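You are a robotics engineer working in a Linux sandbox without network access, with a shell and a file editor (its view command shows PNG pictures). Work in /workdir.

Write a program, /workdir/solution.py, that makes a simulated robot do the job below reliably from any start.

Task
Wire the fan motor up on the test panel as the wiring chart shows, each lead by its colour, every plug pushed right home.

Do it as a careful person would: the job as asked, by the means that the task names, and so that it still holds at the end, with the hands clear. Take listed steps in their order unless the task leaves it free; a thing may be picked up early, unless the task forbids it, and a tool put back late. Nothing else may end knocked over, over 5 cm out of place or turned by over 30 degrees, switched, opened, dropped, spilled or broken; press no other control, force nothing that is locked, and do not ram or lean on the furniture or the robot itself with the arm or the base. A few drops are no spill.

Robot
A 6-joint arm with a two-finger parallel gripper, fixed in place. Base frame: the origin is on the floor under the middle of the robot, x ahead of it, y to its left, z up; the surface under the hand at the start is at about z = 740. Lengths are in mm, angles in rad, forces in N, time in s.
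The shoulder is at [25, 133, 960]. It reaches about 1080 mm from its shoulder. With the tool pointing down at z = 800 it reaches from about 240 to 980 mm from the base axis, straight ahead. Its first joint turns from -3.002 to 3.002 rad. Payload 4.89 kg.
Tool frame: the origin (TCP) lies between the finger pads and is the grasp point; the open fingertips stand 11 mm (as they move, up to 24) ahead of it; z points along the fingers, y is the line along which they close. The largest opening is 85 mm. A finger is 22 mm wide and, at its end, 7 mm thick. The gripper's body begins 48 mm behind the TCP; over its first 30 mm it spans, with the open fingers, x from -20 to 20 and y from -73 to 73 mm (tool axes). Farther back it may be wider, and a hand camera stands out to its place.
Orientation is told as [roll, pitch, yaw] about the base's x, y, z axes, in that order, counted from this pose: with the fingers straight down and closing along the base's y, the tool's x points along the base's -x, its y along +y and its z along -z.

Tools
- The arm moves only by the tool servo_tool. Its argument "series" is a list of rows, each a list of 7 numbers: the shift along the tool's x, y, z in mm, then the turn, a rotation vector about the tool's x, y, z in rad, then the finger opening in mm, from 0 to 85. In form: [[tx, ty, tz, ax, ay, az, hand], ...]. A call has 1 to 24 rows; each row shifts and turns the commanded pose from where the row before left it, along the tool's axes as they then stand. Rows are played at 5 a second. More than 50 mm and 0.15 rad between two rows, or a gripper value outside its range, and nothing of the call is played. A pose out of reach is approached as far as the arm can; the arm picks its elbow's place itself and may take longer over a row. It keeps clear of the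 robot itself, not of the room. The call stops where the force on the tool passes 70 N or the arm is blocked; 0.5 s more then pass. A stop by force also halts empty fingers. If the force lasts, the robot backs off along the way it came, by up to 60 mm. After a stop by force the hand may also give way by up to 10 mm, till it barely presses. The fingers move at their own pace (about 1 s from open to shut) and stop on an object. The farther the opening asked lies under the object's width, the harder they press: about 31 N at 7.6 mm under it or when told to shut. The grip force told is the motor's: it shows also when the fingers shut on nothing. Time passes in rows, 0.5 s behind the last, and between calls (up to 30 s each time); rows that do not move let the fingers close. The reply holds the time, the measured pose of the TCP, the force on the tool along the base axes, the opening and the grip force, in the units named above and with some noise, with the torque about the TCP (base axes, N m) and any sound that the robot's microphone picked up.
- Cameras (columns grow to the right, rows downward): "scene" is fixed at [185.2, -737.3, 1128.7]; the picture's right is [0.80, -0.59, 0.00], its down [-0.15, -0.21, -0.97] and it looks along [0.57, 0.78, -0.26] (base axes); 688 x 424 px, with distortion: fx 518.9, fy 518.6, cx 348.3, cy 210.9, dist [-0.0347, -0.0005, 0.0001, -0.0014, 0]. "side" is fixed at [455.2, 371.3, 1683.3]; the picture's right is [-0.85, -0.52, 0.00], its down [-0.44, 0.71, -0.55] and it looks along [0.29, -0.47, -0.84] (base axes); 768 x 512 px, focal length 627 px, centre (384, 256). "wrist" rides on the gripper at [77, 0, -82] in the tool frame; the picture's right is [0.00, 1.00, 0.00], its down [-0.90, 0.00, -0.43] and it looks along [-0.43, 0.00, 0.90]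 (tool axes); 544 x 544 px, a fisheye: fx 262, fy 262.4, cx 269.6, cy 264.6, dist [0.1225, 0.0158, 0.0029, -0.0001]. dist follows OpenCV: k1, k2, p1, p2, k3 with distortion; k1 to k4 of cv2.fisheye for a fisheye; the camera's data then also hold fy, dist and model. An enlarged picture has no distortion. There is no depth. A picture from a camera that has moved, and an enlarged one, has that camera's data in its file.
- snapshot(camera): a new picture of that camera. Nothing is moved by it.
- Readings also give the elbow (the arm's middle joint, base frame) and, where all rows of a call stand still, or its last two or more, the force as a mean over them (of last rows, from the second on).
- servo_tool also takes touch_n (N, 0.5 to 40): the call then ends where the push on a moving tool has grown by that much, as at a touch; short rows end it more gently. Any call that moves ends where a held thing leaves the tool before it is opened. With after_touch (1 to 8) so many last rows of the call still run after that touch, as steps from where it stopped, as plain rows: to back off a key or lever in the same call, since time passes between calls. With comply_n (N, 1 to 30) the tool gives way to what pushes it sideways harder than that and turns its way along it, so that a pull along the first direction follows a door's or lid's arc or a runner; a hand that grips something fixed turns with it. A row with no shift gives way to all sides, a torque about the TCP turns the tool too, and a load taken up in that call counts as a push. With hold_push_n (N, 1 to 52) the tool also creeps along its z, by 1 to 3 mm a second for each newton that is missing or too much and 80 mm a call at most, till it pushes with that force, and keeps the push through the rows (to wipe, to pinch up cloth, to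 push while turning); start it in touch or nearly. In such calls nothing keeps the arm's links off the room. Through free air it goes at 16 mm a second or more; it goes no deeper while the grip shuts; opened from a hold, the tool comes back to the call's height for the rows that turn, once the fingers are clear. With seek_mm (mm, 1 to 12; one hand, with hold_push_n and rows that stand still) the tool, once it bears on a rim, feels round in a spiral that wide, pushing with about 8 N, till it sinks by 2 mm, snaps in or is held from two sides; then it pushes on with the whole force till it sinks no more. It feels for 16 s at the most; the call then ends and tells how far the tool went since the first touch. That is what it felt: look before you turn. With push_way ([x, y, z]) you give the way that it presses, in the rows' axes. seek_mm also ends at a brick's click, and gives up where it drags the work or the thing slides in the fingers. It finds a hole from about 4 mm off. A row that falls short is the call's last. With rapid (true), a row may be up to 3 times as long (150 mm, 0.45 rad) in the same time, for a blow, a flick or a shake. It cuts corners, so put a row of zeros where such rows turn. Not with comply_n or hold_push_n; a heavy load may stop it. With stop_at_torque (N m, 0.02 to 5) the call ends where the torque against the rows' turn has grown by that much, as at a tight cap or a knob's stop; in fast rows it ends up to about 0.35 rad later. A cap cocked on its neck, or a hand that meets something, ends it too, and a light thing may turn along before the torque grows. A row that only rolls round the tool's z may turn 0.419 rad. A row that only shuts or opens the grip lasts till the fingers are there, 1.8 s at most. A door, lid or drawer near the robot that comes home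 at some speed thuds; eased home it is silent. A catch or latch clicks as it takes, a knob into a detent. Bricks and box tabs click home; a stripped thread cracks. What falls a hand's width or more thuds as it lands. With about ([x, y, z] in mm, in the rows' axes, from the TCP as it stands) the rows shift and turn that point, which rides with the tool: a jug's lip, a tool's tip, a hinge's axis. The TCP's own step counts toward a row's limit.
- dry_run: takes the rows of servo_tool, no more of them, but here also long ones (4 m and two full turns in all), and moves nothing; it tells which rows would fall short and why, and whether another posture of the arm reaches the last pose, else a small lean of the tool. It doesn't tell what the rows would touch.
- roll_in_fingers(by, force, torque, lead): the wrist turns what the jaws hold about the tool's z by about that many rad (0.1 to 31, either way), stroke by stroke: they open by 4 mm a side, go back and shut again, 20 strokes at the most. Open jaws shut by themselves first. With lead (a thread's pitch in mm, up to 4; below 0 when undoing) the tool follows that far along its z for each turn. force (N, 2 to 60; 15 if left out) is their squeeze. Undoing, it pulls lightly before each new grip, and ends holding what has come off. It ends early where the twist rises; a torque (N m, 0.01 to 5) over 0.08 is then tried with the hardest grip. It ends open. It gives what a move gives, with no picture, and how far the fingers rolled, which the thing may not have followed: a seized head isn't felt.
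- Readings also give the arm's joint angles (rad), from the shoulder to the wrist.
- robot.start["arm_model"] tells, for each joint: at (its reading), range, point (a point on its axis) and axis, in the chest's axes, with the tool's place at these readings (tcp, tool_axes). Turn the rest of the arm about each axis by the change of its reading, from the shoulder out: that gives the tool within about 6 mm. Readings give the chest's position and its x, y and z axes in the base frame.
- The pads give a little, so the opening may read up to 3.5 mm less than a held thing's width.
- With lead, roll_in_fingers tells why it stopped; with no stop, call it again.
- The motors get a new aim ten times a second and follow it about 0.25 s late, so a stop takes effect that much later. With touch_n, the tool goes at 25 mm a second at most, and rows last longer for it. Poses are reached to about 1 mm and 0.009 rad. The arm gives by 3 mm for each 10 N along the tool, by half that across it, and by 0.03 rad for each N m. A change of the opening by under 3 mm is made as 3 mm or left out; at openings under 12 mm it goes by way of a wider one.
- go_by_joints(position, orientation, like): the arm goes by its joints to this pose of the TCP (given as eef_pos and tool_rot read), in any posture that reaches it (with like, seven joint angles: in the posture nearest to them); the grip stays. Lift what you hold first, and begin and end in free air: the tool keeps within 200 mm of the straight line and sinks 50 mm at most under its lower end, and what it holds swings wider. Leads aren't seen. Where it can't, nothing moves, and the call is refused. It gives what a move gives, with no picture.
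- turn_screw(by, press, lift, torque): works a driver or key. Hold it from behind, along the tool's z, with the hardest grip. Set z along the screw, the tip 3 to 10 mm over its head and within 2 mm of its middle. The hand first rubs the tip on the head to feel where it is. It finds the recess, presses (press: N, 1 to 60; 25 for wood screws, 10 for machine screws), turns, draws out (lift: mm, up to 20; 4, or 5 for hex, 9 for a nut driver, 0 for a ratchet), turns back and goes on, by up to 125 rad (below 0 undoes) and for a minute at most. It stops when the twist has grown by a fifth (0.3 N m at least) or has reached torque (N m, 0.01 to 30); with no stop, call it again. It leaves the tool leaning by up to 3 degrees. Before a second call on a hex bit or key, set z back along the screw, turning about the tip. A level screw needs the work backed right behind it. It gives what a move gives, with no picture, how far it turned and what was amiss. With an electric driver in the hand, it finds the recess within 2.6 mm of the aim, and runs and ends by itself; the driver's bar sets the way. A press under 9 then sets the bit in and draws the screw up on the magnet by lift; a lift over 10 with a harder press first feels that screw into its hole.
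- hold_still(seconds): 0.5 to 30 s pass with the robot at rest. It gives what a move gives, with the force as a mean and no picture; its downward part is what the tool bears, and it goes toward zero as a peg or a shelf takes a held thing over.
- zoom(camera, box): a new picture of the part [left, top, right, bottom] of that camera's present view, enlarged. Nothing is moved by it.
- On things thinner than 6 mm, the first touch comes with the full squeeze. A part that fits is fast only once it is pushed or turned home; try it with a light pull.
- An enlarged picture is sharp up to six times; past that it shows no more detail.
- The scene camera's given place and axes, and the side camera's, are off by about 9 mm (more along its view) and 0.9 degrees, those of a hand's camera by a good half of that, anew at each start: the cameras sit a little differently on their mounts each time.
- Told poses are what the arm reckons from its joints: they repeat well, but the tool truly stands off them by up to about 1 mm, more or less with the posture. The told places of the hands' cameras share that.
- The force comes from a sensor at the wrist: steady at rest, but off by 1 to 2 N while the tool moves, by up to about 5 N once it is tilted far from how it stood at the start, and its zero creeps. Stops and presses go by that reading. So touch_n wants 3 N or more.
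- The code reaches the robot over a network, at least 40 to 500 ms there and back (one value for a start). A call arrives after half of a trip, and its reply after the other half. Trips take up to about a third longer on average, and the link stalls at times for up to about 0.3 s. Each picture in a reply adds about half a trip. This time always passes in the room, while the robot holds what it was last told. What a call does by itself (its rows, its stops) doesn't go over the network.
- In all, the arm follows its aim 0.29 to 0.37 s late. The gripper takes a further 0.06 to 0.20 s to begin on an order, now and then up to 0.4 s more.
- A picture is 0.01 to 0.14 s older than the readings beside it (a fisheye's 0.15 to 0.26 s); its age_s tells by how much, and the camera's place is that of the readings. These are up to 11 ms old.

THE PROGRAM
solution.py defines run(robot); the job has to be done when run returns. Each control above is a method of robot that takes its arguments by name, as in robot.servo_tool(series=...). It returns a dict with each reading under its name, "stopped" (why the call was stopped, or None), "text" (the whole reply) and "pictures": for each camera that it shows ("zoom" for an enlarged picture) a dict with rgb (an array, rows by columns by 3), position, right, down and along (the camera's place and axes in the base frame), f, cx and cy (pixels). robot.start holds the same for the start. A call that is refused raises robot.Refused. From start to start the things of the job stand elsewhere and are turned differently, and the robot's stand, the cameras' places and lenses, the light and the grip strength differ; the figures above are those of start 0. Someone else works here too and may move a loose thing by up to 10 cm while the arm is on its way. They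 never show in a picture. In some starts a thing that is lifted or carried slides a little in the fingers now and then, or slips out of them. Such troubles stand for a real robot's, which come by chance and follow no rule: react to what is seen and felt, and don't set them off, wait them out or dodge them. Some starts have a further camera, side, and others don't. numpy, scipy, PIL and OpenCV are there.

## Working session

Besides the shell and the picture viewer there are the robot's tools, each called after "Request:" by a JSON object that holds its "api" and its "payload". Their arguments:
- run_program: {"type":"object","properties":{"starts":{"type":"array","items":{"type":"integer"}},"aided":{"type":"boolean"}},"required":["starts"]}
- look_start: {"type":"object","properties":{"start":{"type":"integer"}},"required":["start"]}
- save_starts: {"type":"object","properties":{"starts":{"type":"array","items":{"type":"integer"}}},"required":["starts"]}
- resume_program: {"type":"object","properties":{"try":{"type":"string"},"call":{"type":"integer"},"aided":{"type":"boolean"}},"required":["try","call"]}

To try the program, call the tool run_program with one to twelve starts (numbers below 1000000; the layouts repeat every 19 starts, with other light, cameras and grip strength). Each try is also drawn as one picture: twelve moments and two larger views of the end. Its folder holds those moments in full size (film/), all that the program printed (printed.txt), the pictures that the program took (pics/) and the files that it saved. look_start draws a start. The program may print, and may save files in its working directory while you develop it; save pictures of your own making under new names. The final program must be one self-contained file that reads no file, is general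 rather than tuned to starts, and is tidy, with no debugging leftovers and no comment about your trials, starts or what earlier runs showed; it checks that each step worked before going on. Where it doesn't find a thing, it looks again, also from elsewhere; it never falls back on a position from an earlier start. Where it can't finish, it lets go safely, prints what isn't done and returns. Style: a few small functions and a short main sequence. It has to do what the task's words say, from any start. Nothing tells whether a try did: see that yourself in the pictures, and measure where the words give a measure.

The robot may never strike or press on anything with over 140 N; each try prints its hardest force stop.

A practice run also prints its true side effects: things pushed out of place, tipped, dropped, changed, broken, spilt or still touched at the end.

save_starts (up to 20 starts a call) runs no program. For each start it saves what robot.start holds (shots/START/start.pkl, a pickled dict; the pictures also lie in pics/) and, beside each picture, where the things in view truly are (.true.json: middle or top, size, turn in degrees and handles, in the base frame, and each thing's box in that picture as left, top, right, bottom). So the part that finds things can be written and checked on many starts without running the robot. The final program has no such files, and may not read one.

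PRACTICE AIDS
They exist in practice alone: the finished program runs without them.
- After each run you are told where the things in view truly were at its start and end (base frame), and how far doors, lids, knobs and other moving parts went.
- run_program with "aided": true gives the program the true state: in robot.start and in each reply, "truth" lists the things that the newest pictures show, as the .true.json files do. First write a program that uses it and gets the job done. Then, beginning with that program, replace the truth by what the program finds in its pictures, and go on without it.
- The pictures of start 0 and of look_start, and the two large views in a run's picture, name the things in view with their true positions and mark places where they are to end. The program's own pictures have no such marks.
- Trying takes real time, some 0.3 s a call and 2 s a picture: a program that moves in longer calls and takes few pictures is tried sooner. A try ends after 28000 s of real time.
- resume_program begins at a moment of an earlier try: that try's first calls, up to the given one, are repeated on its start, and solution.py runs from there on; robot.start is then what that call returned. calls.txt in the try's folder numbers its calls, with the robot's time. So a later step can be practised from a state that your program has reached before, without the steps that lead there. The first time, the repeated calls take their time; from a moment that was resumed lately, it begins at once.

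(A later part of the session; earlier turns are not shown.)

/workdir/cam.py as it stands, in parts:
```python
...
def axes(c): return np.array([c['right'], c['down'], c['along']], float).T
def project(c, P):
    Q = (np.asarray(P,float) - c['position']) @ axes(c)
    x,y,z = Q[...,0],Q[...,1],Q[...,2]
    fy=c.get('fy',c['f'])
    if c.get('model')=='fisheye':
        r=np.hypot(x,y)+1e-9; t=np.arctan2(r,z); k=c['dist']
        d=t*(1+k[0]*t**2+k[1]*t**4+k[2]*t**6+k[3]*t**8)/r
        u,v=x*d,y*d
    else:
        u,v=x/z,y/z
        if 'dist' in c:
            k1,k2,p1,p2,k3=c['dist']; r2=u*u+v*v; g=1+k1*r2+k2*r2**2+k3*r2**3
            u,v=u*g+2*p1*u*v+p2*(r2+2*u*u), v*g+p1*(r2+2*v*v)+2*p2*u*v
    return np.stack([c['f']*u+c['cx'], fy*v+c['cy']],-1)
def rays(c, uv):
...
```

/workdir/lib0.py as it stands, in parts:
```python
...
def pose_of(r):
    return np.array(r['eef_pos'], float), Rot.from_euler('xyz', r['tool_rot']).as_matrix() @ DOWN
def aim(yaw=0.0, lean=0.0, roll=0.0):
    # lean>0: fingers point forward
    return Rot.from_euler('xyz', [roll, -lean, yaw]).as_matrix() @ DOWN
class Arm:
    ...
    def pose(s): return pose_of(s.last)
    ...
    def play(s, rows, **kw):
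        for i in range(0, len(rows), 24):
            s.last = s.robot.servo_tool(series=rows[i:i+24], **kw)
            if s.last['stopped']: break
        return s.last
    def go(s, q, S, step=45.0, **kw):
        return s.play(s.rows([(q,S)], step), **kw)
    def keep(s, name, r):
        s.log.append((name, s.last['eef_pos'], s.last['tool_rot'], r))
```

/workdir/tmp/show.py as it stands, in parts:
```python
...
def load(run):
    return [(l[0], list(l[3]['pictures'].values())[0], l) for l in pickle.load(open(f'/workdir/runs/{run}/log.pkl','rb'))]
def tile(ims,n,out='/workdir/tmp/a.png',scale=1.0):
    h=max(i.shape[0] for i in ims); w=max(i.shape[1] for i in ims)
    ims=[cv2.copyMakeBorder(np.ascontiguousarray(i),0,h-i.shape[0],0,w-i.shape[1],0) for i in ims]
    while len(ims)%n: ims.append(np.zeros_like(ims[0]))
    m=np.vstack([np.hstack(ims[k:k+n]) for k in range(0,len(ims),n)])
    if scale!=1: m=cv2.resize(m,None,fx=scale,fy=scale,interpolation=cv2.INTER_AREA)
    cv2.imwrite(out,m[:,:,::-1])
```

View /workdir/tmp/a.png

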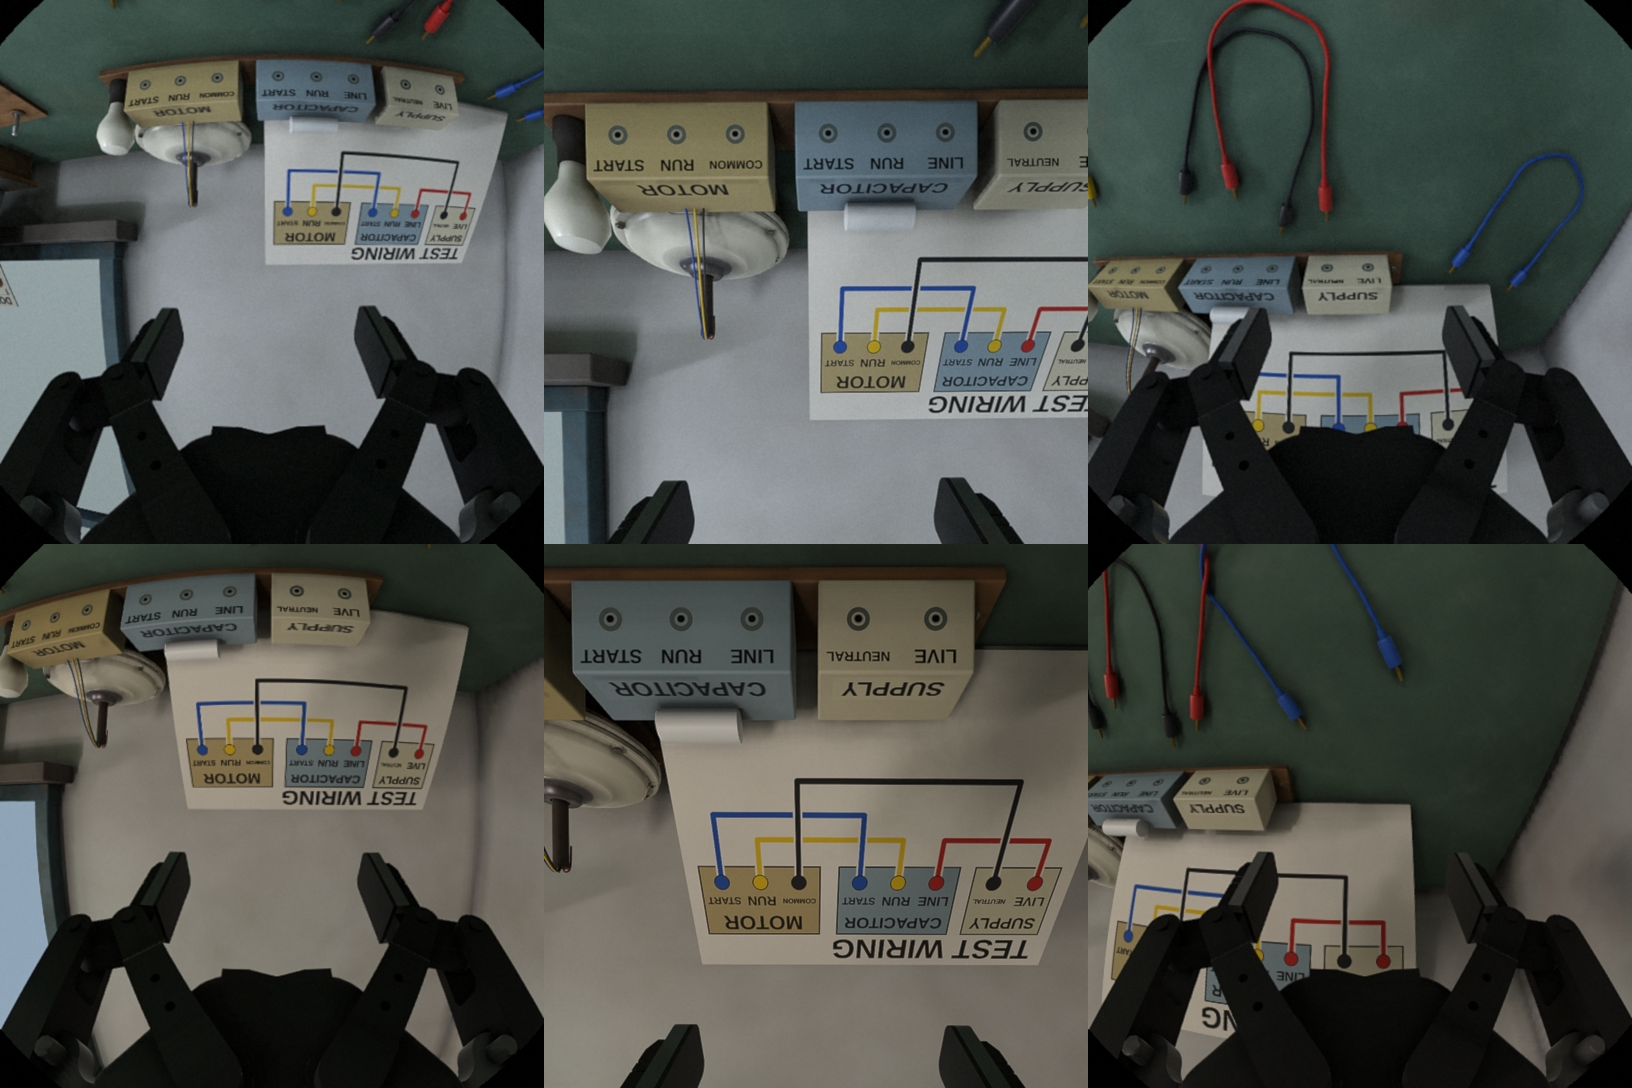

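```bash
cd /workdir; python3 - <<'E'
from tmp.show import *
from cam import *
L=load('002_start0')
c=L[4][1]
def patch(c,P,u,v,half,res):
    g=np.arange(-half,half+1e-6,res)
    Q=np.asarray(P)+g[None,:,None]*np.array(u)+g[:,None,None]*np.array(v)
    uv=project(c,Q).astype(np.float32)
    return cv2.remap(c['rgb'],uv[...,0],uv[...,1],cv2.INTER_CUBIC)
ims=[]
for uv in [(110,302),(350,304),(443,305)]:
    d=rays(c,uv); P=c['position']+d*(868-c['position'][0])/d[0]; print(P)
    ims.append(patch(c,P,[0,-1,0],[0,0,-1],15,0.1))
for uv in [(40,105),(455,110)]:
    d=rays(c,uv); P=c['position']+d*(746.5-c['position'][2])/d[2]; print(P)
    ims.append(patch(c,P,[0,-1,0],[-1,0,0],45,0.3))
tile(ims,5)
E
```

```text
[ 868.         -137.62362449  769.4364986 ]
[868.         -17.9172098  770.37509573]
[868.          28.50906016 770.85680694]
[ 754.39251342 -126.96979228  746.5       ]
[755.98722586  -3.70468305 746.5       ]
```

View /workdir/tmp/a.png

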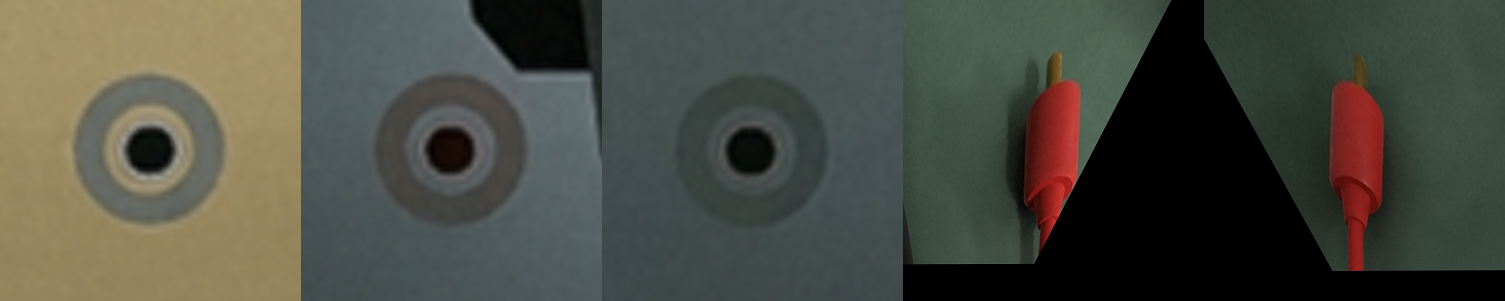

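```bash
cd /workdir; cat > vis0.py <<'E'
from scipy.optimize import least_squares
from scipy import ndimage
from itertools import combinations
UP=np.array([0,0,1.0])
SLOTS=np.array([0,50,120,166,212,284,330,376.0])
def level(yaw): return np.array([np.cos(yaw),np.sin(yaw),0.0])
def sample(c,P,img=None):
    uv=project(c,P).astype(np.float32); sh=uv.shape[:-1]
    uv=uv.reshape(-1,sh[-1],2)
    out=cv2.remap(c['rgb'].astype(np.float32) if img is None else img,uv[...,0],uv[...,1],cv2.INTER_LINEAR)
    return out.reshape(sh+out.shape[2:])
def on_level(c,uv,z):
    d=rays(c,uv); return c['position']+d*((z-c['position'][2])/d[...,2:])
def face_grid(P,yaw,half,res):
    g=np.arange(-half,half+res/2,res)
    return np.asarray(P)+g[None,:,None]*level(yaw-np.pi/2)-g[:,None,None]*UP
def socket_match(c,P,yaw,reach,res=0.25):
    blur=max(0.3,0.7*np.linalg.norm(P-c['position'])/c['f'])
    g=np.arange(-9,9+res/2,res); r=np.hypot(*np.meshgrid(g,g))
    t=np.select([r<2.4,(r>4.5)&(r<7.5)],[0.1,0.7],1.0).astype(np.float32)
    t=cv2.GaussianBlur(t,(0,0),blur/res)
    grid=face_grid(P,yaw,9+reach,res)
    s=cv2.matchTemplate(sample(c,grid).mean(2),t,cv2.TM_CCOEFF_NORMED)
    j,i=np.unravel_index(s[1:-1,1:-1].argmax(),(s.shape[0]-2,s.shape[1]-2)); j+=1;i+=1
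    def sub(a,b,d): return float(np.clip(0.5*(a-d)/min(a-2*b+d,-1e-9),-1,1))
    u=(i+sub(*s[j,i-1:i+2]))*res-reach; v=(j+sub(*s[j-1:j+2,i]))*res-reach
    return s[j,i], P+u*level(yaw-np.pi/2)-v*UP
def find_panel(c,z=770):
    g=np.log(c['rgb'].astype(np.float32).mean(2)+10)
    d=cv2.GaussianBlur(g,(0,0),2.5)-cv2.GaussianBlur(g,(0,0),1.0)
    v,u=np.nonzero((d==ndimage.maximum_filter(d,5))&(d>0.04))
    uv=np.c_[u,v]; uv=uv[rays(c,uv)[:,2]<-0.15]
    P=on_level(c,uv,z); P=P[(np.linalg.norm(P-c['position'],axis=1)<700)&(P[:,0]>c['position'][0]+80)]
    m=[socket_match(c,p,0,1.5,0.5) for p in P]
    m=sorted([x for x in m if x[0]>0.6],key=lambda x:-x[0])[:20]
    Z=np.array([complex(*on_level(c,project(c,x[1]),z)[:2]) for x in m])
    best=(0,None)
    for a,b in combinations(sorted(Z,key=lambda q:-q.imag),2):
        for i,j in combinations(range(8),2):
            k=(b-a)/(SLOTS[j]-SLOTS[i])
            if abs(abs(k)-1)>0.06 or abs(np.angle(k*1j))>0.7: continue
            row=a+k*(SLOTS-SLOTS[i])
            sc=np.clip(1-(np.abs(row[:,None]-Z).min(1)/10)**2,0,1).sum()
            if sc>best[0]: best=(sc,row,np.angle(k*1j))
    if best[1] is None: return None
    return best[0], np.c_[best[1].real,best[1].imag,np.full(8,z)], best[2], [round(float(x[0]),2) for x in m]
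def box_of(c,P,minsize=90):
    uv=project(c,P); lo,hi=uv.min(0),uv.max(0); mid=(lo+hi)/2; h=np.maximum((hi-lo)/2,minsize/2)
    lo=np.clip(mid-h,0,543); hi=np.clip(mid+h,1,544)
    return [int(lo[0]),int(lo[1]),int(hi[0]),int(hi[1])]
E
python3 - <<'E'
from tmp.show import *
from cam import *
exec(open('vis0.py').read())
import time
np.set_printoptions(precision=1,suppress=True,linewidth=150)
for r in ['003_start1','003_start5','003_start7','003_start16']:
    t=time.time(); o=find_panel(load(r)[0][1]); print(r,o[0],o[1][[0,7]].ravel(),o[2],o[3],time.time()-t)
E
cat lib0.py cam.py vis0.py > solution.py; cat >> solution.py <<'E'
CAM=np.array([77,0,-82.0])
def cam_now(a):
    p,R=a.pose; s=a.robot.start; p0,R0=pose_of(s); c=dict(s['pictures']['wrist']); M=R@R0.T
    c['position']=p+M@(c['position']-p0)
    for k in ('right','down','along'): c[k]=M@c[k]
    return c
def run(robot):
    a = Arm(robot)
    a.go([620,70,980], aim(0,0.95)); a.last=robot.hold_still(seconds=0.5)
    r=robot.snapshot(camera='wrist'); a.keep('over',r)
    sc,S,yaw,_=find_panel(r['pictures']['wrist'])
    mid=S.mean(0)
    for off,yw,ln,rl in [((-250,0,140),0,0.8,0),((-170,-170,120),0.6,0.7,0),((-170,170,120),-0.6,0.7,0),((-170,100,160),0,0.3,0),((-170,-100,160),0,0.3,0),((-200,0,130),0,0.7,0.5),((-200,0,130),0,0.7,-0.5),((-150,0,90),0,0.5,0)]:
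        R=aim(yw,ln,rl); a.go(mid+off-R@CAM,R); a.last=robot.hold_still(seconds=1.0)
        c=cam_now(a); uv=project(c,S); ok=(uv[:,1]<310)&(np.abs(uv[:,0]-270)<190)
        if ok.sum()==0: ok[3:5]=True
        pts=np.vstack([S[ok]+[0,18,18],S[ok]-[0,18,18]])
        a.keep('cal',robot.zoom(camera='wrist',box=box_of(c,pts)))
        a.keep('calf',robot.snapshot(camera='wrist'))
    pickle.dump(a.log, open('log.pkl','wb'))
E
```

```text
003_start1 7.966470153950814 [773.6 295.6 770.  770.2 -88.4 770. ] -0.009033692857331957 [0.96, 0.95, 0.94, 0.94, 0.94, 0.93, 0.89, 0.89, 0.78, 0.77, 0.74, 0.71, 0.7, 0.69, 0.69, 0.68, 0.68, 0.68, 0.67, 0.67] 0.46848201751708984
003_start5 7.852747386568037 [818.8 292.2 770.  824.8 -87.4 770. ] 0.015820465401166377 [0.95, 0.95, 0.94, 0.94, 0.94, 0.94, 0.9, 0.9, 0.78, 0.76, 0.75, 0.73, 0.73, 0.71, 0.7, 0.68, 0.68, 0.68, 0.67, 0.67] 0.3357384204864502
003_start7 7.939062872993642 [ 867.2  194.2  770.   870.8 -193.1  770. ] 0.009295957820559262 [0.95, 0.94, 0.94, 0.94, 0.93, 0.93, 0.91, 0.9, 0.8, 0.79, 0.77, 0.76, 0.74, 0.74, 0.73, 0.73, 0.72, 0.72, 0.72, 0.71] 0.3055863380432129
003_start16 7.986525126924963 [ 773.5  150.   770.   773.1 -233.7  770. ] -0.0008950156674731364 [0.96, 0.96, 0.96, 0.94, 0.94, 0.93, 0.92, 0.91, 0.75, 0.73, 0.72, 0.71, 0.71, 0.71, 0.71, 0.69, 0.66, 0.65, 0.65, 0.65] 0.3477156162261963
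```

Request:
{"api": "run_program", "payload": {"starts": [0,2,9], "aided": true}}

```text
start 0: the program ran to its end; ended at 40 s after 35 calls; force stops 0; side effects: none; picture: runs/004_start0/film.png
truly, at the start (base frame, mm): red test lead middle [645.0, -66.0, 744.0]; red plug middle [757.0, -4.0, 747.0], turned -91.0 degrees; red plug middle [757.0, -132.0, 747.0], turned -93.0 degrees; yellow test lead middle [708.0, -357.0, 743.0]; yellow plug middle [792.0, -262.0, 747.0], turned -69.0 degrees; yellow plug middle [834.0, -371.0, 747.0], turned -69.0 degrees; blue test lead middle [682.0, 60.0, 743.0]; blue plug middle [741.0, 171.0, 747.0], turned -57.0 degrees; blue plug middle [807.0, 77.0, 747.0], turned -54.0 degrees; black test lead middle [688.0, -154.0, 744.0]; black plug middle [786.0, -73.0, 747.0], turned -78.0 degrees; black plug middle [810.0, -187.0, 747.0], turned -78.0 degrees
truly, at the end (base frame, mm): red test lead middle [645.0, -66.0, 744.0]; red plug middle [757.0, -4.0, 747.0], turned -91.0 degrees; red plug middle [757.0, -132.0, 747.0], turned -93.0 degrees; yellow test lead middle [708.0, -357.0, 743.0]; yellow plug middle [792.0, -262.0, 747.0], turned -69.0 degrees; yellow plug middle [834.0, -371.0, 747.0], turned -69.0 degrees; blue test lead middle [682.0, 60.0, 743.0]; blue plug middle [741.0, 171.0, 747.0], turned -57.0 degrees; blue plug middle [807.0, 77.0, 747.0], turned -54.0 degrees; black test lead middle [688.0, -154.0, 744.0]; black plug middle [786.0, -73.0, 747.0], turned -78.0 degrees; black plug middle [810.0, -187.0, 747.0], turned -78.0 degrees; wiring chart middle [1014.0, 105.0, 873.0], turned -90.0 degrees; brass bush middle [835.0, -487.0, 757.0], turned -90.0 degrees

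start 2: the program ran to its end; ended at 33 s after 35 calls; force stops 0; side effects: none; picture: runs/004_start2/film.png
truly, at the start (base frame, mm): red test lead middle [704.0, 229.0, 743.0]; red plug middle [816.0, 288.0, 747.0], turned -90.0 degrees; red plug middle [816.0, 172.0, 747.0], turned -90.0 degrees; yellow test lead middle [669.0, -90.0, 744.0]; yellow plug middle [794.0, -109.0, 747.0], turned -126.0 degrees; yellow plug middle [726.0, -202.0, 747.0], turned -126.0 degrees; blue test lead middle [572.0, 260.0, 743.0]; blue plug middle [662.0, 348.0, 747.0], turned -73.0 degrees; blue plug middle [696.0, 237.0, 747.0], turned -74.0 degrees; black test lead middle [643.0, 6.0, 743.0]; black plug middle [751.0, 76.0, 747.0], turned -84.0 degrees; black plug middle [757.0, -41.0, 747.0], turned -80.0 degrees
truly, at the end (base frame, mm): red test lead middle [704.0, 229.0, 743.0]; red plug middle [816.0, 288.0, 747.0], turned -90.0 degrees; red plug middle [816.0, 172.0, 747.0], turned -90.0 degrees; yellow test lead middle [669.0, -90.0, 744.0]; yellow plug middle [794.0, -109.0, 747.0], turned -126.0 degrees; yellow plug middle [726.0, -202.0, 747.0], turned -126.0 degrees; blue test lead middle [572.0, 260.0, 743.0]; blue plug middle [662.0, 348.0, 747.0], turned -73.0 degrees; blue plug middle [696.0, 237.0, 747.0], turned -74.0 degrees; black test lead middle [643.0, 6.0, 743.0]; black plug middle [751.0, 76.0, 747.0], turned -84.0 degrees; black plug middle [757.0, -41.0, 747.0], turned -80.0 degrees; wiring chart middle [1013.0, 274.0, 873.0], turned -90.0 degrees; brass bush middle [835.0, -337.0, 757.0], turned -90.0 degrees; hanger bolt middle [900.0, -337.0, 769.0], turned -90.0 degrees

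start 9: the program ran to its end; ended at 35 s after 35 calls; force stops 0; side effects: none; picture: runs/004_start9/film.png
truly, at the start (base frame, mm): red test lead middle [538.0, 169.0, 743.0]; red plug middle [663.0, 184.0, 747.0], turned -111.0 degrees; red plug middle [622.0, 75.0, 747.0], turned -111.0 degrees; yellow test lead middle [504.0, -223.0, 743.0]; yellow plug middle [571.0, -116.0, 747.0], turned -59.0 degrees; yellow plug middle [630.0, -216.0, 747.0], turned -59.0 degrees; blue test lead middle [667.0, 449.0, 743.0]; blue plug middle [794.0, 459.0, 747.0], turned -113.0 degrees; blue plug middle [748.0, 352.0, 747.0], turned -113.0 degrees; black test lead middle [564.0, -43.0, 743.0]; black plug middle [681.0, 5.0, 747.0], turned -95.0 degrees; black plug middle [671.0, -111.0, 747.0], turned -95.0 degrees; wiring chart middle [914.0, 205.0, 873.0], turned -90.0 degrees
truly, at the end (base frame, mm): red test lead middle [538.0, 169.0, 743.0]; red plug middle [663.0, 184.0, 747.0], turned -111.0 degrees; red plug middle [622.0, 75.0, 747.0], turned -111.0 degrees; yellow test lead middle [504.0, -223.0, 743.0]; yellow plug middle [571.0, -116.0, 747.0], turned -59.0 degrees; yellow plug middle [630.0, -216.0, 747.0], turned -59.0 degrees; blue test lead middle [667.0, 449.0, 743.0]; blue plug middle [794.0, 459.0, 747.0], turned -113.0 degrees; blue plug middle [748.0, 352.0, 747.0], turned -113.0 degrees; black test lead middle [564.0, -43.0, 743.0]; black plug middle [681.0, 5.0, 747.0], turned -95.0 degrees; black plug middle [671.0, -111.0, 747.0], turned -95.0 degrees; wiring chart middle [914.0, 205.0, 873.0], turned -90.0 degrees; brass bush middle [735.0, -387.0, 757.0], turned -90.0 degrees
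```

```bash
cd /workdir; cat > tmp/ba.py <<'E'
from tmp.show import *
from cam import *
exec(open('lib0.py').read()); exec(open('vis0.py').read())
np.set_printoptions(precision=2,suppress=True,linewidth=170)
def fix(c,x):
    A=axes(c); c=dict(c); c['position']=c['position']+A@x[:3]; A=A@Rot.from_rotvec(x[3:6]).as_matrix()
    c['right'],c['down'],c['along']=A.T; return c
for r in ['004_start0','004_start2','004_start9']:
  L=load(r); _,S,yaw,_=find_panel(L[0][1])
  for kind in ['cal','calf']:
    obs=[]
    for n,c,l in L[1:]:
        if n!=kind: continue
        for k in range(8):
            s,P=socket_match(c,S[k],yaw,10)
            if s>0.85: obs.append((c,k,project(c,P)))
    def res(x):
        P=x[6:30].reshape(8,3); out=[]
        for c,k,uv in obs:
            d=fix(c,x); q=P[k]-d['position']; out.append((project(d,P[k])-uv)*np.linalg.norm(q)/c['f'])
        return np.concatenate(out)
    o=least_squares(res,np.r_[np.zeros(6),S.ravel()],loss='soft_l1',f_scale=0.5,x_scale=np.r_[1,1,1,.005,.005,.005,np.ones(24)])
    P=o.x[6:].reshape(8,3)
    print(r,kind,len(obs),'rms',o.fun.std().round(2),'max',abs(o.fun).max().round(2),o.x[:3],np.degrees(o.x[3:6]))
    print('  x',P[:,0],'\n  y',P[0,1],P[0,1]-P[:,1],'\n  z',P[:,2])
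E
python3 -m tmp.ba
```

```text
004_start0 cal 44 rms 0.14 max 0.36 [ 0.45  1.91 -9.77] [-0.1  -0.62 -0.29]
  x [858.82 859.04 859.   858.95 858.98 858.92 859.02 859.02] 
  y 145.11809481946585 [  0.    49.88 118.95 165.   211.09 284.25 330.36 376.62] 
  z [776.93 776.61 776.53 776.45 776.37 776.22 776.08 776.05]
004_start0 calf 54 rms 0.13 max 0.6 [ 0.51  2.01 -9.54] [-0.21 -0.58 -0.29]
  x [859.09 859.13 859.09 859.19 859.03 858.95 858.93 858.9 ] 
  y 144.96987446945118 [  0.    49.94 118.97 165.03 211.06 284.17 330.21 376.28] 
  z [776.89 776.77 776.68 776.5  776.56 776.55 776.43 776.31]
004_start2 cal 15 rms 0.0 max 0.01 [-0.91 -5.44 -6.92] [-0.28 -0.05 -0.45]
  x [1032.36  838.37  860.74  860.74  861.11  860.67  860.64 1081.71] 
  y 433.1883733554419 [  0.   203.41 258.81 304.84 350.96 424.19 470.44 694.16] 
  z [682.04 789.99 777.72 777.85 777.72 778.15 778.27 656.33]
004_start2 calf 23 rms 0.48 max 2.68 [ -0.41 -15.96 -11.18] [-0.96  0.34 -0.28]
  x [624.98 855.02 848.66 848.83 847.4  847.45 850.04 895.92] 
  y 107.18043395434252 [   0.   -138.82  -67.19  -22.3    22.49   93.22  139.24  220.72] 
  z [895.9  771.61 774.95 774.88 775.76 775.68 774.52 748.19]
004_start9 cal 24 rms 0.05 max 0.18 [  0.92  -1.79 -10.91] [ 0.11 -0.56 -0.11]
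  x [759.94 760.1  760.6  762.78 761.7  760.88 760.53 819.95] 
  y 246.68869646753595 [  0.    49.98 118.98 164.8  211.34 284.47 330.35 422.49] 
  z [776.49 776.51 776.45 775.25 776.03 776.56 776.82 743.78]
004_start9 calf 29 rms 0.06 max 0.2 [  1.67  -2.96 -11.2 ] [-0.12 -0.53 -0.06]
  x [759.37 759.2  759.95 760.65 759.89 759.56 759.15 759.35] 
  y 247.1230428050456 [  0.    50.22 118.88 164.89 211.1  283.96 329.51 375.52] 
  z [776.32 776.49 776.17 775.78 776.29 776.58 776.79 776.69]
```

```bash
cd /workdir; sed -i 's/^SLOTS=.*/SLOTS=np.array([0,50,119,165,211,284,330,376.0])/; s/def find_panel(c,z=770)/def find_panel(c,z=776.5)/' vis0.py
cat >> vis0.py <<'E'
CAM=np.array([77,0,-82.0])
def fix(c,x):
    A=axes(c); c=dict(c); c['position']=c['position']+A@x[:3]; A=A@Rot.from_rotvec(x[3:6]).as_matrix()
    c['right'],c['down'],c['along']=A.T; return c
def cam_now(a):
    p,R=a.pose; s=a.robot.start; p0,R0=pose_of(s); c=dict(s['pictures']['wrist']); M=R@R0.T
    c['position']=p+M@(c['position']-p0)
    for k in ('right','down','along'): c[k]=M@c[k]
    return c
def row_of(x): return x[6:9]+SLOTS[:,None]*level(x[9]-np.pi/2)
def adjust(pics,x):
    for reach in (14,6,2):
        obs=[]
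        for c in pics:
            d=fix(c,x)
            for k,P in enumerate(row_of(x)):
                s,Q=socket_match(d,P,x[9],reach,0.5 if reach>2 else 0.25)
                if s>0.85: obs.append((c,k,project(d,Q)))
        def res(x):
            P=row_of(x); out=[x[:3]/100,x[3:6]*5]
            for c,k,uv in obs:
                d=fix(c,x); out.append((project(d,P[k])-uv)*np.linalg.norm(P[k]-d['position'])/c['f'])
            return np.concatenate(out)
        o=least_squares(res,x,loss='soft_l1',f_scale=0.5,x_scale=[1,1,1,.005,.005,.005,1,1,1,.005]); x=o.x
    return x,len(obs),o.fun.std()
def calibrate(a):
    robot=a.robot
    a.go([620,70,980], aim(0,0.95)); a.last=robot.hold_still(seconds=0.5)
    r=robot.snapshot(camera='wrist'); a.keep('over',r); pics=[r['pictures']['wrist']]
    sc,S,yaw,_=find_panel(pics[0]); mid=S.mean(0)
    for off,yw,ln,rl in [((-170,170,120),-0.6,0.7,0),((-170,100,160),0,0.3,0),((-200,0,130),0,0.7,0.5),((-200,0,130),0,0.7,-0.5),((-170,-170,120),0.6,0.7,0),((-150,-60,100),0,0.5,0)]:
        R=aim(yw,ln,rl); a.go(mid+off-R@CAM,R); a.last=robot.hold_still(seconds=0.7)
        r=robot.snapshot(camera='wrist'); a.keep('calf',r); pics.append(r['pictures']['wrist'])
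    return adjust(pics,np.r_[np.zeros(6),S[0],yaw])
E
cat > tmp/ba.py <<'E'
from tmp.show import *
from cam import *
exec(open('lib0.py').read()); exec(open('vis0.py').read())
np.set_printoptions(precision=2,suppress=True,linewidth=170)
for r in ['004_start0','004_start2','004_start9']:
  L=load(r); _,S,yaw,_=find_panel(L[0][1])
  F=[c for n,c,l in L if n=='calf']
  for pics in ([c for n,c,l in L if n=='cal'],F,[L[0][1]]+F[1:4],[L[0][1]]+F[1:3]+F[4:7]):
    t=time.time(); x,n,e=adjust(pics,np.r_[np.zeros(6),S[0],yaw]); print(r,x[:3],np.degrees(x[3:6]),x[6:9],np.degrees(x[9:]),n,round(e,2),round(time.time()-t,1))
E
python3 -m tmp.ba
cat lib0.py cam.py vis0.py > solution.py; cat >> solution.py <<'E'
def run(robot):
    out=open('notes.txt','w')
    def say(*s): print(*s,file=out,flush=True)
    def rep(n): r=a.last; say(n,r['t'],r['eef_pos'],r['tool_rot'],r['ft_force'],r['ft_torque'],r['opening'],r['grasp_force'],r['stopped'],[l for l in r['text'].split('\n') if not l.startswith(('t:','eef','tool_rot','ft_','opening','grasp','joint','elbow','chest'))])
    def zoom(n,P,half,cam='wrist'):
        c=fix(cam_now(a),x) if cam=='wrist' else robot.start['pictures'][cam]
        pts=np.array(P)+half*np.array([[i,j,k] for i in(-1,1) for j in(-1,1) for k in (-1,1)])*0.7
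        r=robot.zoom(camera=cam,box=box_of(c,pts)); a.keep(n,r); return r
    a = Arm(robot)
    x,n,e=calibrate(a); say(x,n,e); S=row_of(x); pickle.dump(x,open('x.pkl','wb'))
    T=[t for t in a.last['truth'] if t['name']=='red plug']; say(T)
    t=max(T,key=lambda t:t['centre'][1]); P=np.array(t['centre']); yaw=np.radians(t['yaw']+90); d=level(yaw)
    a.hand=40
    R=aim(yaw,0); a.go(P+[0,0,130]-R@CAM,R); a.last=robot.hold_still(seconds=0.7); zoom('top',P,35)
    a.hand=28; lean=0.25; R=aim(yaw,lean)
    G=P-8*d
    a.go(G+[0,0,60]-R@[0,0,18],R); a.last=robot.hold_still(seconds=0.7); zoom('pre',P,35)
    a.go(G+[0,0,12]-R@[0,0,18],R); rep('above')
    a.go(G+[0,0,-10]-R@[0,0,18],R,step=2,touch_n=4); rep('touch')
    a.last=robot.hold_still(seconds=0.7); rep('still')
    a.go(a.pose[0]+[0,0,2],R); rep('up')
    zoom('low',P,30,'scene')
    a.hand=0; a.play([[0,0,0,0,0,0,0]]); rep('shut'); zoom('shut',P,35); 
    grip=R.T@(P+26.5*d-a.pose[0]); say('tip in tool',grip)
    a.go(a.pose[0]+[0,0,50],R); rep('lift')
    R=aim(x[9],lean); n=level(x[9])
    a.go(S[0]-30*n+[0,0,15]-R@grip,R,step=25); rep('near')
    a.go(S[0]-8*n-R@grip,R,step=10); a.last=robot.hold_still(seconds=0.7); rep('near'); zoom('near',S[0]-15*n,25); zoom('near',S[0]-15*n,30,'scene')
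    for k in range(-6,24,2):
        a.go(S[0]+k*n-R@grip,R); rep(k)
        if np.linalg.norm(a.last['ft_force'])>30: break
    zoom('in',S[0]-15*n,25); zoom('in',S[0]-15*n,30,'scene')
    a.hand=28; a.play([[0,0,0,0,0,0,28]]); rep('open')
    a.go(a.pose[0]+[-20,0,80],R); a.keep('end',robot.snapshot(camera='wrist')); r=zoom('in',S[0]-15*n,30,'scene'); say(r['truth'])
    pickle.dump(a.log, open('log.pkl','wb'))
E
```

```text
004_start0 [ 0.18  2.36 -9.51] [-0.11 -0.62 -0.34] [859.35 144.73 776.91] [-0.07] 48 0.16 0.4
004_start0 [ 0.53  2.06 -9.48] [-0.22 -0.61 -0.32] [859.3  144.81 776.71] [-0.09] 59 0.14 0.6
004_start0 [ 0.48  2.09 -9.47] [-0.18 -0.56 -0.34] [859.2  144.96 776.53] [-0.05] 31 0.13 0.3
004_start0 [ 0.44  2.09 -9.42] [-0.22 -0.59 -0.3 ] [859.41 144.78 776.74] [-0.1] 43 0.16 0.4
004_start2 [-2.08 -7.5  -7.75] [-0.32  0.2  -0.23] [859.25 293.4  776.64] [-0.11] 44 0.18 0.4
004_start2 [-1.57 -7.38 -7.72] [-0.41  0.2  -0.21] [859.3  293.58 776.84] [-0.12] 58 0.2 0.6
004_start2 [-2.76 -7.79 -7.55] [-0.36  0.34 -0.21] [859.15 293.   776.19] [-0.09] 31 0.15 0.3
004_start2 [-2.28 -7.07 -7.82] [-0.38  0.32 -0.23] [859.04 293.3  777.03] [-0.05] 43 0.22 0.4
004_start9 [  0.45  -3.33 -11.53] [-0.09 -0.56 -0.04] [759.29 246.13 776.29] [0.03] 44 0.15 0.4
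004_start9 [  0.95  -3.37 -11.51] [-0.2  -0.55 -0.04] [759.28 246.31 776.35] [0.02] 57 0.15 0.5
004_start9 [  0.96  -3.04 -11.68] [-0.24 -0.59  0.  ] [759.63 246.27 776.81] [-0.06] 30 0.09 0.3
004_start9 [  0.96  -3.53 -11.53] [-0.22 -0.55 -0.03] [759.35 246.33 776.21] [0.01] 42 0.16 0.4
```

Request:
{"api": "run_program", "payload": {"starts": [0], "aided": true}}

```text
start 0: the program ran to its end; ended at 69 s after 61 calls; force stops 0; side effects: none; picture: runs/005_start0/film.png
truly, at the start (base frame, mm): red test lead middle [645.0, -66.0, 744.0]; red plug middle [757.0, -4.0, 747.0], turned -91.0 degrees; red plug middle [757.0, -132.0, 747.0], turned -93.0 degrees; yellow test lead middle [708.0, -357.0, 743.0]; yellow plug middle [792.0, -262.0, 747.0], turned -69.0 degrees; yellow plug middle [834.0, -371.0, 747.0], turned -69.0 degrees; blue test lead middle [682.0, 60.0, 743.0]; blue plug middle [741.0, 171.0, 747.0], turned -57.0 degrees; blue plug middle [807.0, 77.0, 747.0], turned -54.0 degrees; black test lead middle [688.0, -154.0, 744.0]; black plug middle [786.0, -73.0, 747.0], turned -78.0 degrees; black plug middle [810.0, -187.0, 747.0], turned -78.0 degrees
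truly, at the end (base frame, mm): red test lead middle [717.0, 36.0, 752.0]; red plug middle [849.0, 145.0, 776.0], turned -90.0 degrees; red plug middle [751.0, -134.0, 747.0], turned -136.0 degrees; yellow test lead middle [708.0, -357.0, 743.0]; yellow plug middle [792.0, -262.0, 747.0], turned -69.0 degrees; yellow plug middle [834.0, -371.0, 747.0], turned -69.0 degrees; blue test lead middle [682.0, 60.0, 743.0]; blue plug middle [741.0, 171.0, 747.0], turned -57.0 degrees; blue plug middle [807.0, 77.0, 747.0], turned -54.0 degrees; black test lead middle [689.0, -147.0, 744.0]; black plug middle [788.0, -71.0, 747.0], turned -86.0 degrees; black plug middle [810.0, -187.0, 747.0], turned -78.0 degrees; wiring chart middle [1014.0, 105.0, 873.0], turned -90.0 degrees
```

```bash
cd /workdir; cut -c1-330 runs/005_start0/notes.txt; python3 - <<'E'
from tmp.show import *
tile([x[1]['rgb'] for x in load('005_start0')[7:]],4,scale=0.7)
E
```

```text
[ 7.62332143e-01  2.56870345e+00 -9.70252353e+00 -3.47013648e-03
 -1.00665165e-02 -5.40832092e-03  8.59266778e+02  1.45116710e+02
  7.77145765e+02 -1.50867570e-03] 49 0.15408998071938546
[{'name': 'red plug', 'centre': [757.0, -4.0, 747.0], 'size': [14.0, 13.0, 53.0], 'yaw': -91.0, 'tilt': 88, 'foot_top_z': [740.0, 754.0]}, {'name': 'red plug', 'centre': [757.0, -132.0, 747.0], 'size': [14.0, 13.0, 53.0], 'yaw': -93.0, 'tilt': 90, 'foot_top_z': [740.0, 753.0]}]
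above 35.2 [744.8, -4.8, 775.7] [0.0, -0.25, -0.015] [0.7, -0.9, -0.3] [0.14, 0.1, 0.02] 27.7 0.1 None []
touch 37.4 [745.4, -3.6, 765.8] [0.0, -0.251, -0.015] [-0.1, -1.1, 0.3] [0.16, -0.05, 0.04] 27.7 0.1 stopped in row 7: the force on the tool changed by as much as was asked; the commanded pose now lies on the row's line, as far along as the tool got ["stopped in row 7: the force on the tool changed by as much as was asked; the c
still 38.8 [745.4, -3.6, 765.8] [0.0, -0.251, -0.015] [-0.4, -1.1, 0.2] [0.17, -0.05, 0.05] 27.7 0.0 None ['mean force: [-0.21, -1.04, 0.05]']
up 39.8 [745.5, -3.6, 767.7] [0.0, -0.251, -0.025] [0.0, -1.1, -0.6] [0.17, -0.02, 0.03] 27.7 0.0 None []
shut 41.7 [745.5, -3.7, 767.8] [0.0, -0.251, -0.025] [-0.1, -1.1, -0.7] [0.17, -0.02, 0.04] 14.0 31.0 None ['mean force: [0.03, -1.15, -0.77]']
tip in tool [-31.67604557  -0.09925163  29.55559083]
lift 43.2 [745.5, -3.4, 818.0] [0.0, -0.251, -0.016] [-0.4, -0.9, -0.9] [0.13, -0.08, 0.01] 14.0 30.3 None []
near 45.4 [790.8, 145.2, 811.9] [-0.002, -0.248, -0.007] [-0.2, -0.6, -0.8] [0.08, -0.03, 0.01] 14.0 31.0 None []
near 48.2 [813.9, 145.1, 798.2] [-0.001, -0.248, 0.002] [-0.6, -1.1, -0.7] [0.13, -0.1, 0.03] 14.0 30.6 None ['mean force: [-0.74, -0.91, -0.73]']
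-6 49.7 [815.3, 145.4, 798.2] [-0.001, -0.248, 0.002] [-0.6, -0.7, -0.6] [0.08, -0.08, 0.02] 14.0 30.5 None []
-4 50.8 [816.4, 145.4, 798.0] [0.0, -0.26, -0.005] [-0.4, -1.0, -0.4] [0.12, -0.06, 0.01] 14.0 30.8 None []
-2 51.8 [819.5, 145.3, 797.8] [-0.002, -0.246, 0.005] [-0.4, -0.8, -1.1] [0.1, -0.08, 0.0] 14.0 30.8 None []
0 52.9 [821.1, 145.3, 797.6] [0.005, -0.252, -0.005] [-0.9, -0.9, -0.6] [0.12, -0.13, 0.02] 14.0 30.5 None []
2 53.9 [823.5, 144.9, 797.8] [-0.002, -0.246, -0.003] [-0.6, -0.4, -0.7] [0.09, -0.06, 0.01] 14.0 30.5 None []
4 54.9 [824.8, 145.2, 798.2] [-0.003, -0.242, -0.005] [-1.9, -2.2, -1.9] [0.02, 0.05, -0.05] 14.0 30.6 None []
6 55.9 [826.3, 145.1, 797.8] [-0.004, -0.251, 0.0] [-4.2, -2.9, -0.8] [0.07, 0.07, -0.08] 14.0 30.8 None []
8 57.0 [829.9, 145.1, 797.7] [0.002, -0.253, -0.003] [-2.8, -3.5, -0.6] [0.13, -0.03, -0.04] 13.7 31.2 None []
10 58.0 [830.8, 145.2, 797.7] [0.002, -0.251, -0.003] [-3.9, -3.8, -1.7] [0.04, 0.02, -0.09] 13.7 31.1 None []
12 59.0 [832.1, 145.2, 797.8] [0.0, -0.246, -0.005] [-8.4, -4.7, -0.4] [0.05, 0.12, -0.1] 13.7 30.6 None []
14 60.0 [833.3, 145.2, 798.1] [-0.002, -0.245, 0.0] [-13.9, -4.1, 0.2] [-0.01, 0.2, -0.12] 13.7 30.8 None []
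16 61.0 [837.6, 145.1, 797.6] [0.004, -0.25, 0.0] [-13.3, -4.7, 0.1] [-0.08, 0.17, -0.2] 13.7 30.9 None ['heard: snap']
18 62.1 [837.6, 145.4, 797.5] [-0.004, -0.249, -0.002] [-20.1, -5.1, 1.1] [-0.05, 0.24, -0.15] 13.7 31.1 None []
20 63.1 [838.6, 145.0, 797.8] [0.002, -0.237, -0.002] [-26.0, -5.2, 0.0] [-0.02, 0.46, -0.2] 13.7 30.8 None []
22 64.1 [841.9, 145.5, 797.4] [0.002, -0.241, -0.001] [-30.1, -6.8, 0.7] [-0.09, 0.6, -0.2] 13.7 30.6 None []
open 66.9 [841.9, 145.4, 797.4] [0.002, -0.241, -0.001] [-0.3, -0.3, -0.8] [0.06, -0.08, 0.0] 28.5 0.1 None ['mean force: [-0.33, -0.35, -0.66]']
[{'name': 'red test lead', 'centre': [717.0, 36.0, 752.0], 'corners': [[758.0, 126.0, 762.0], [676.0, -30.0, 745.0], [734.0, -117.0, 747.0], [825.0, 145.0, 776.0]], 'top_z': 776.0}, {'name': 'red plug', 'centre': [849.0, 145.0, 776.0], 'size': [14.0, 13.0, 53.0], 'yaw': -90.0, 'tilt': 90, 'foot_top_z': [768.0, 784.0]}, {'name': 
```

View /workdir/tmp/a.png

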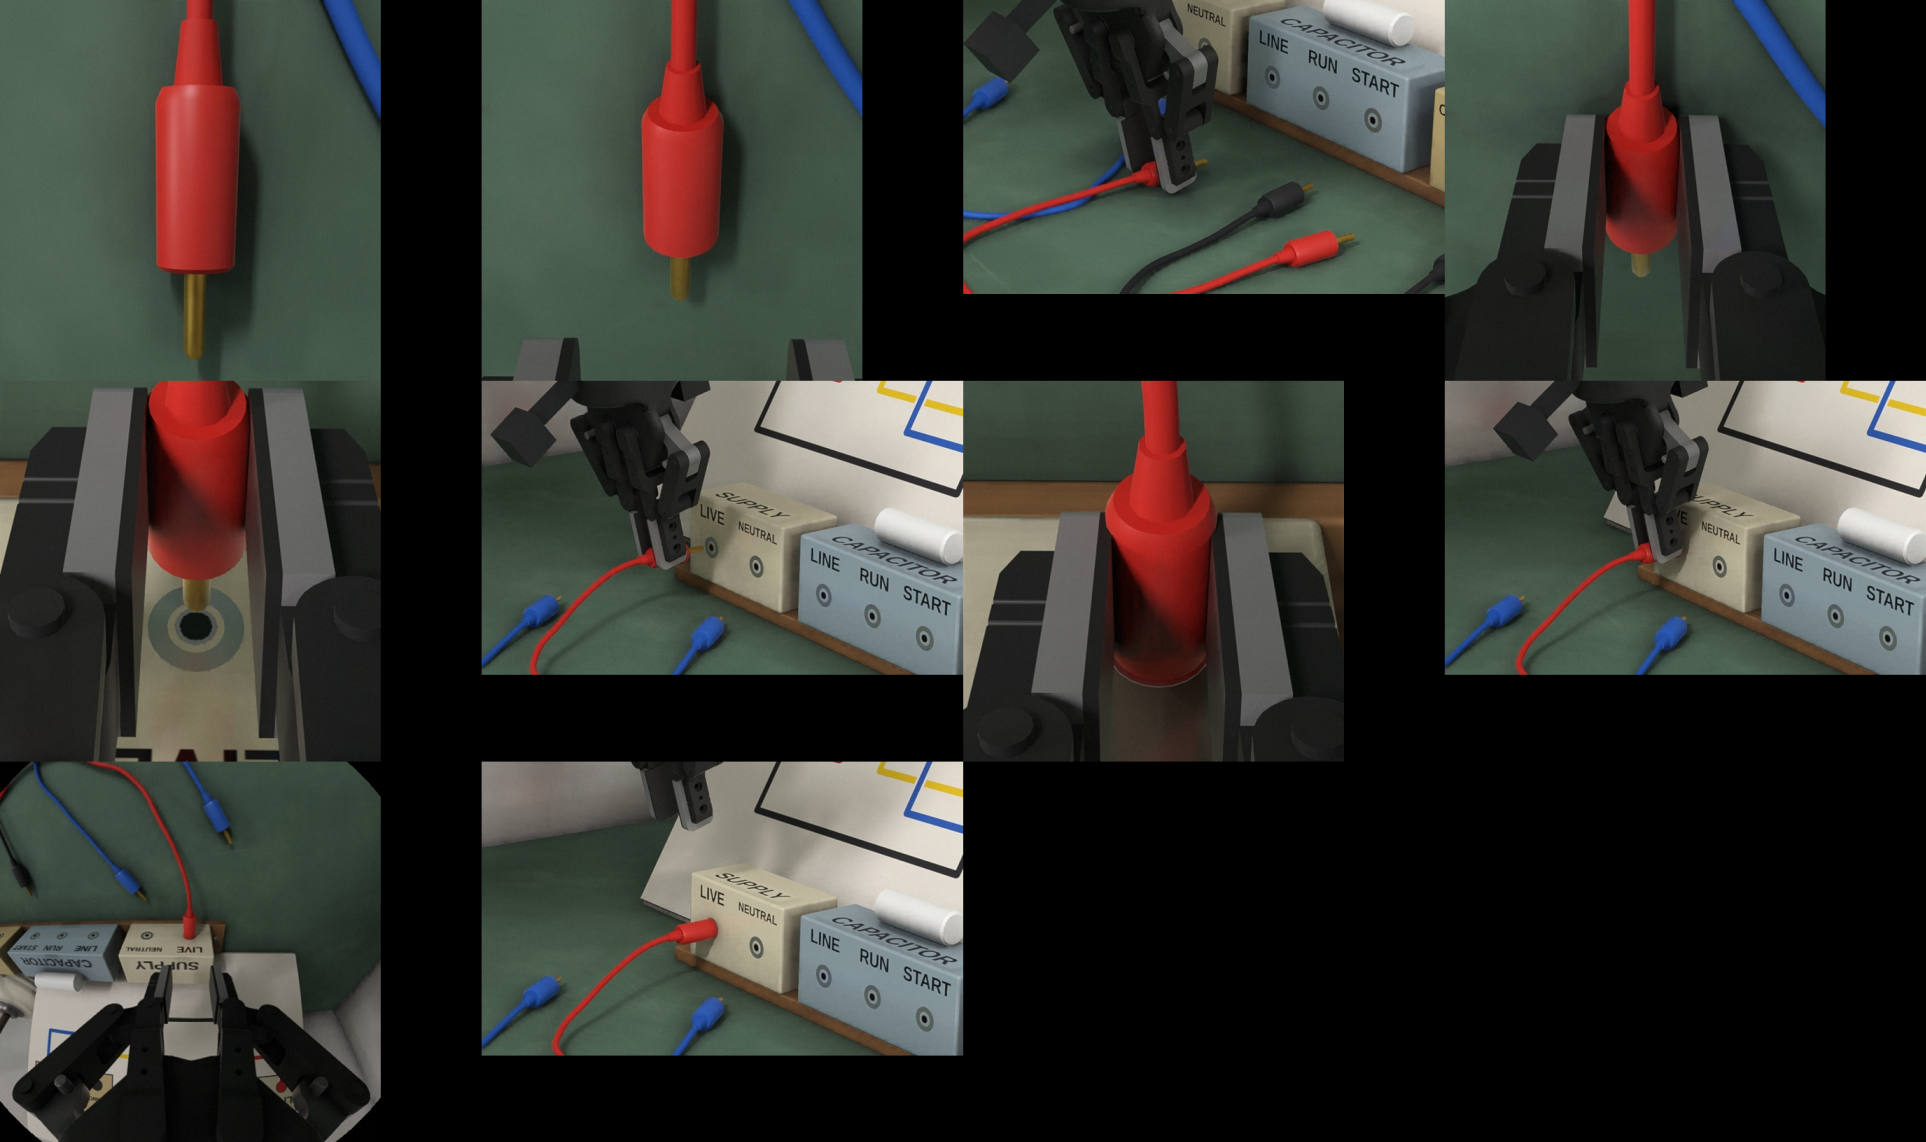

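```bash
cd /workdir; cat > tmp/g.py <<'E'
from tmp.show import *
from cam import *
exec(open('lib0.py').read()); exec(open('vis0.py').read())
np.set_printoptions(precision=2,suppress=True,linewidth=170)
L=load('005_start0'); x=pickle.load(open('runs/005_start0/x.pkl','rb'))
c=fix(L[7][1],x)
P=np.array([757,-4,747.]); d=level(np.radians(-1)); n=np.cross(UP,d)
s=np.arange(-45,35,0.1); t=np.arange(-12,12,0.1)
im=sample(c,P+s[None,:,None]*d+t[:,None,None]*n)
red=(im[...,0]-im[...,1]*0.9)>0
for k in range(0,len(s),10):
    j=np.nonzero(red[:,k])[0]
    if len(j): print(f'{s[k]:.0f}:{(j[-1]-j[0]+1)*0.1:.1f}@{t[j].mean():.1f}',end=' ')
print(s[np.nonzero(red.any(0))[0][-1]], c['position'])
E
python3 -m tmp.g
```

```text
-29:4.5@1.3 -28:4.5@1.3 -27:5.3@1.2 -26:6.4@1.2 -25:6.7@1.2 -24:7.0@1.2 -23:7.3@1.2 -22:7.5@1.2 -21:7.8@1.2 -20:8.0@1.2 -19:8.4@1.2 -18:11.0@1.2 -17:13.2@1.1 -16:14.2@1.1 -15:14.6@1.1 -14:14.6@1.1 -13:14.7@1.2 -12:14.6@1.1 -11:14.7@1.2 -10:14.8@1.2 -9:14.7@1.2 -8:14.7@1.2 -7:14.9@1.2 -6:14.8@1.1 -5:14.8@1.1 -4:14.8@1.2 -3:14.6@1.1 -2:14.8@1.1 -1:14.7@1.2 0:14.7@1.2 1:14.8@1.1 2:14.7@1.2 3:14.8@1.1 4:14.8@1.1 5:14.7@1.2 6:14.6@1.1 7:14.7@1.2 8:14.6@1.1 9:14.6@1.1 10:14.4@1.1 11:12.5@1.2 12:4.3@1.2 13:4.2@1.1 14:4.1@1.1 15:4.2@1.0 16:4.1@1.1 17:4.2@1.0 18:4.2@1.0 19:4.1@1.1 20:4.1@1.1 21:4.1@1.1 22:4.1@1.0 23:4.2@1.0 24:4.1@1.0 25:4.0@1.0 26:3.3@1.1 26.90000000000103 [753.76  -3.9  886.76]
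```

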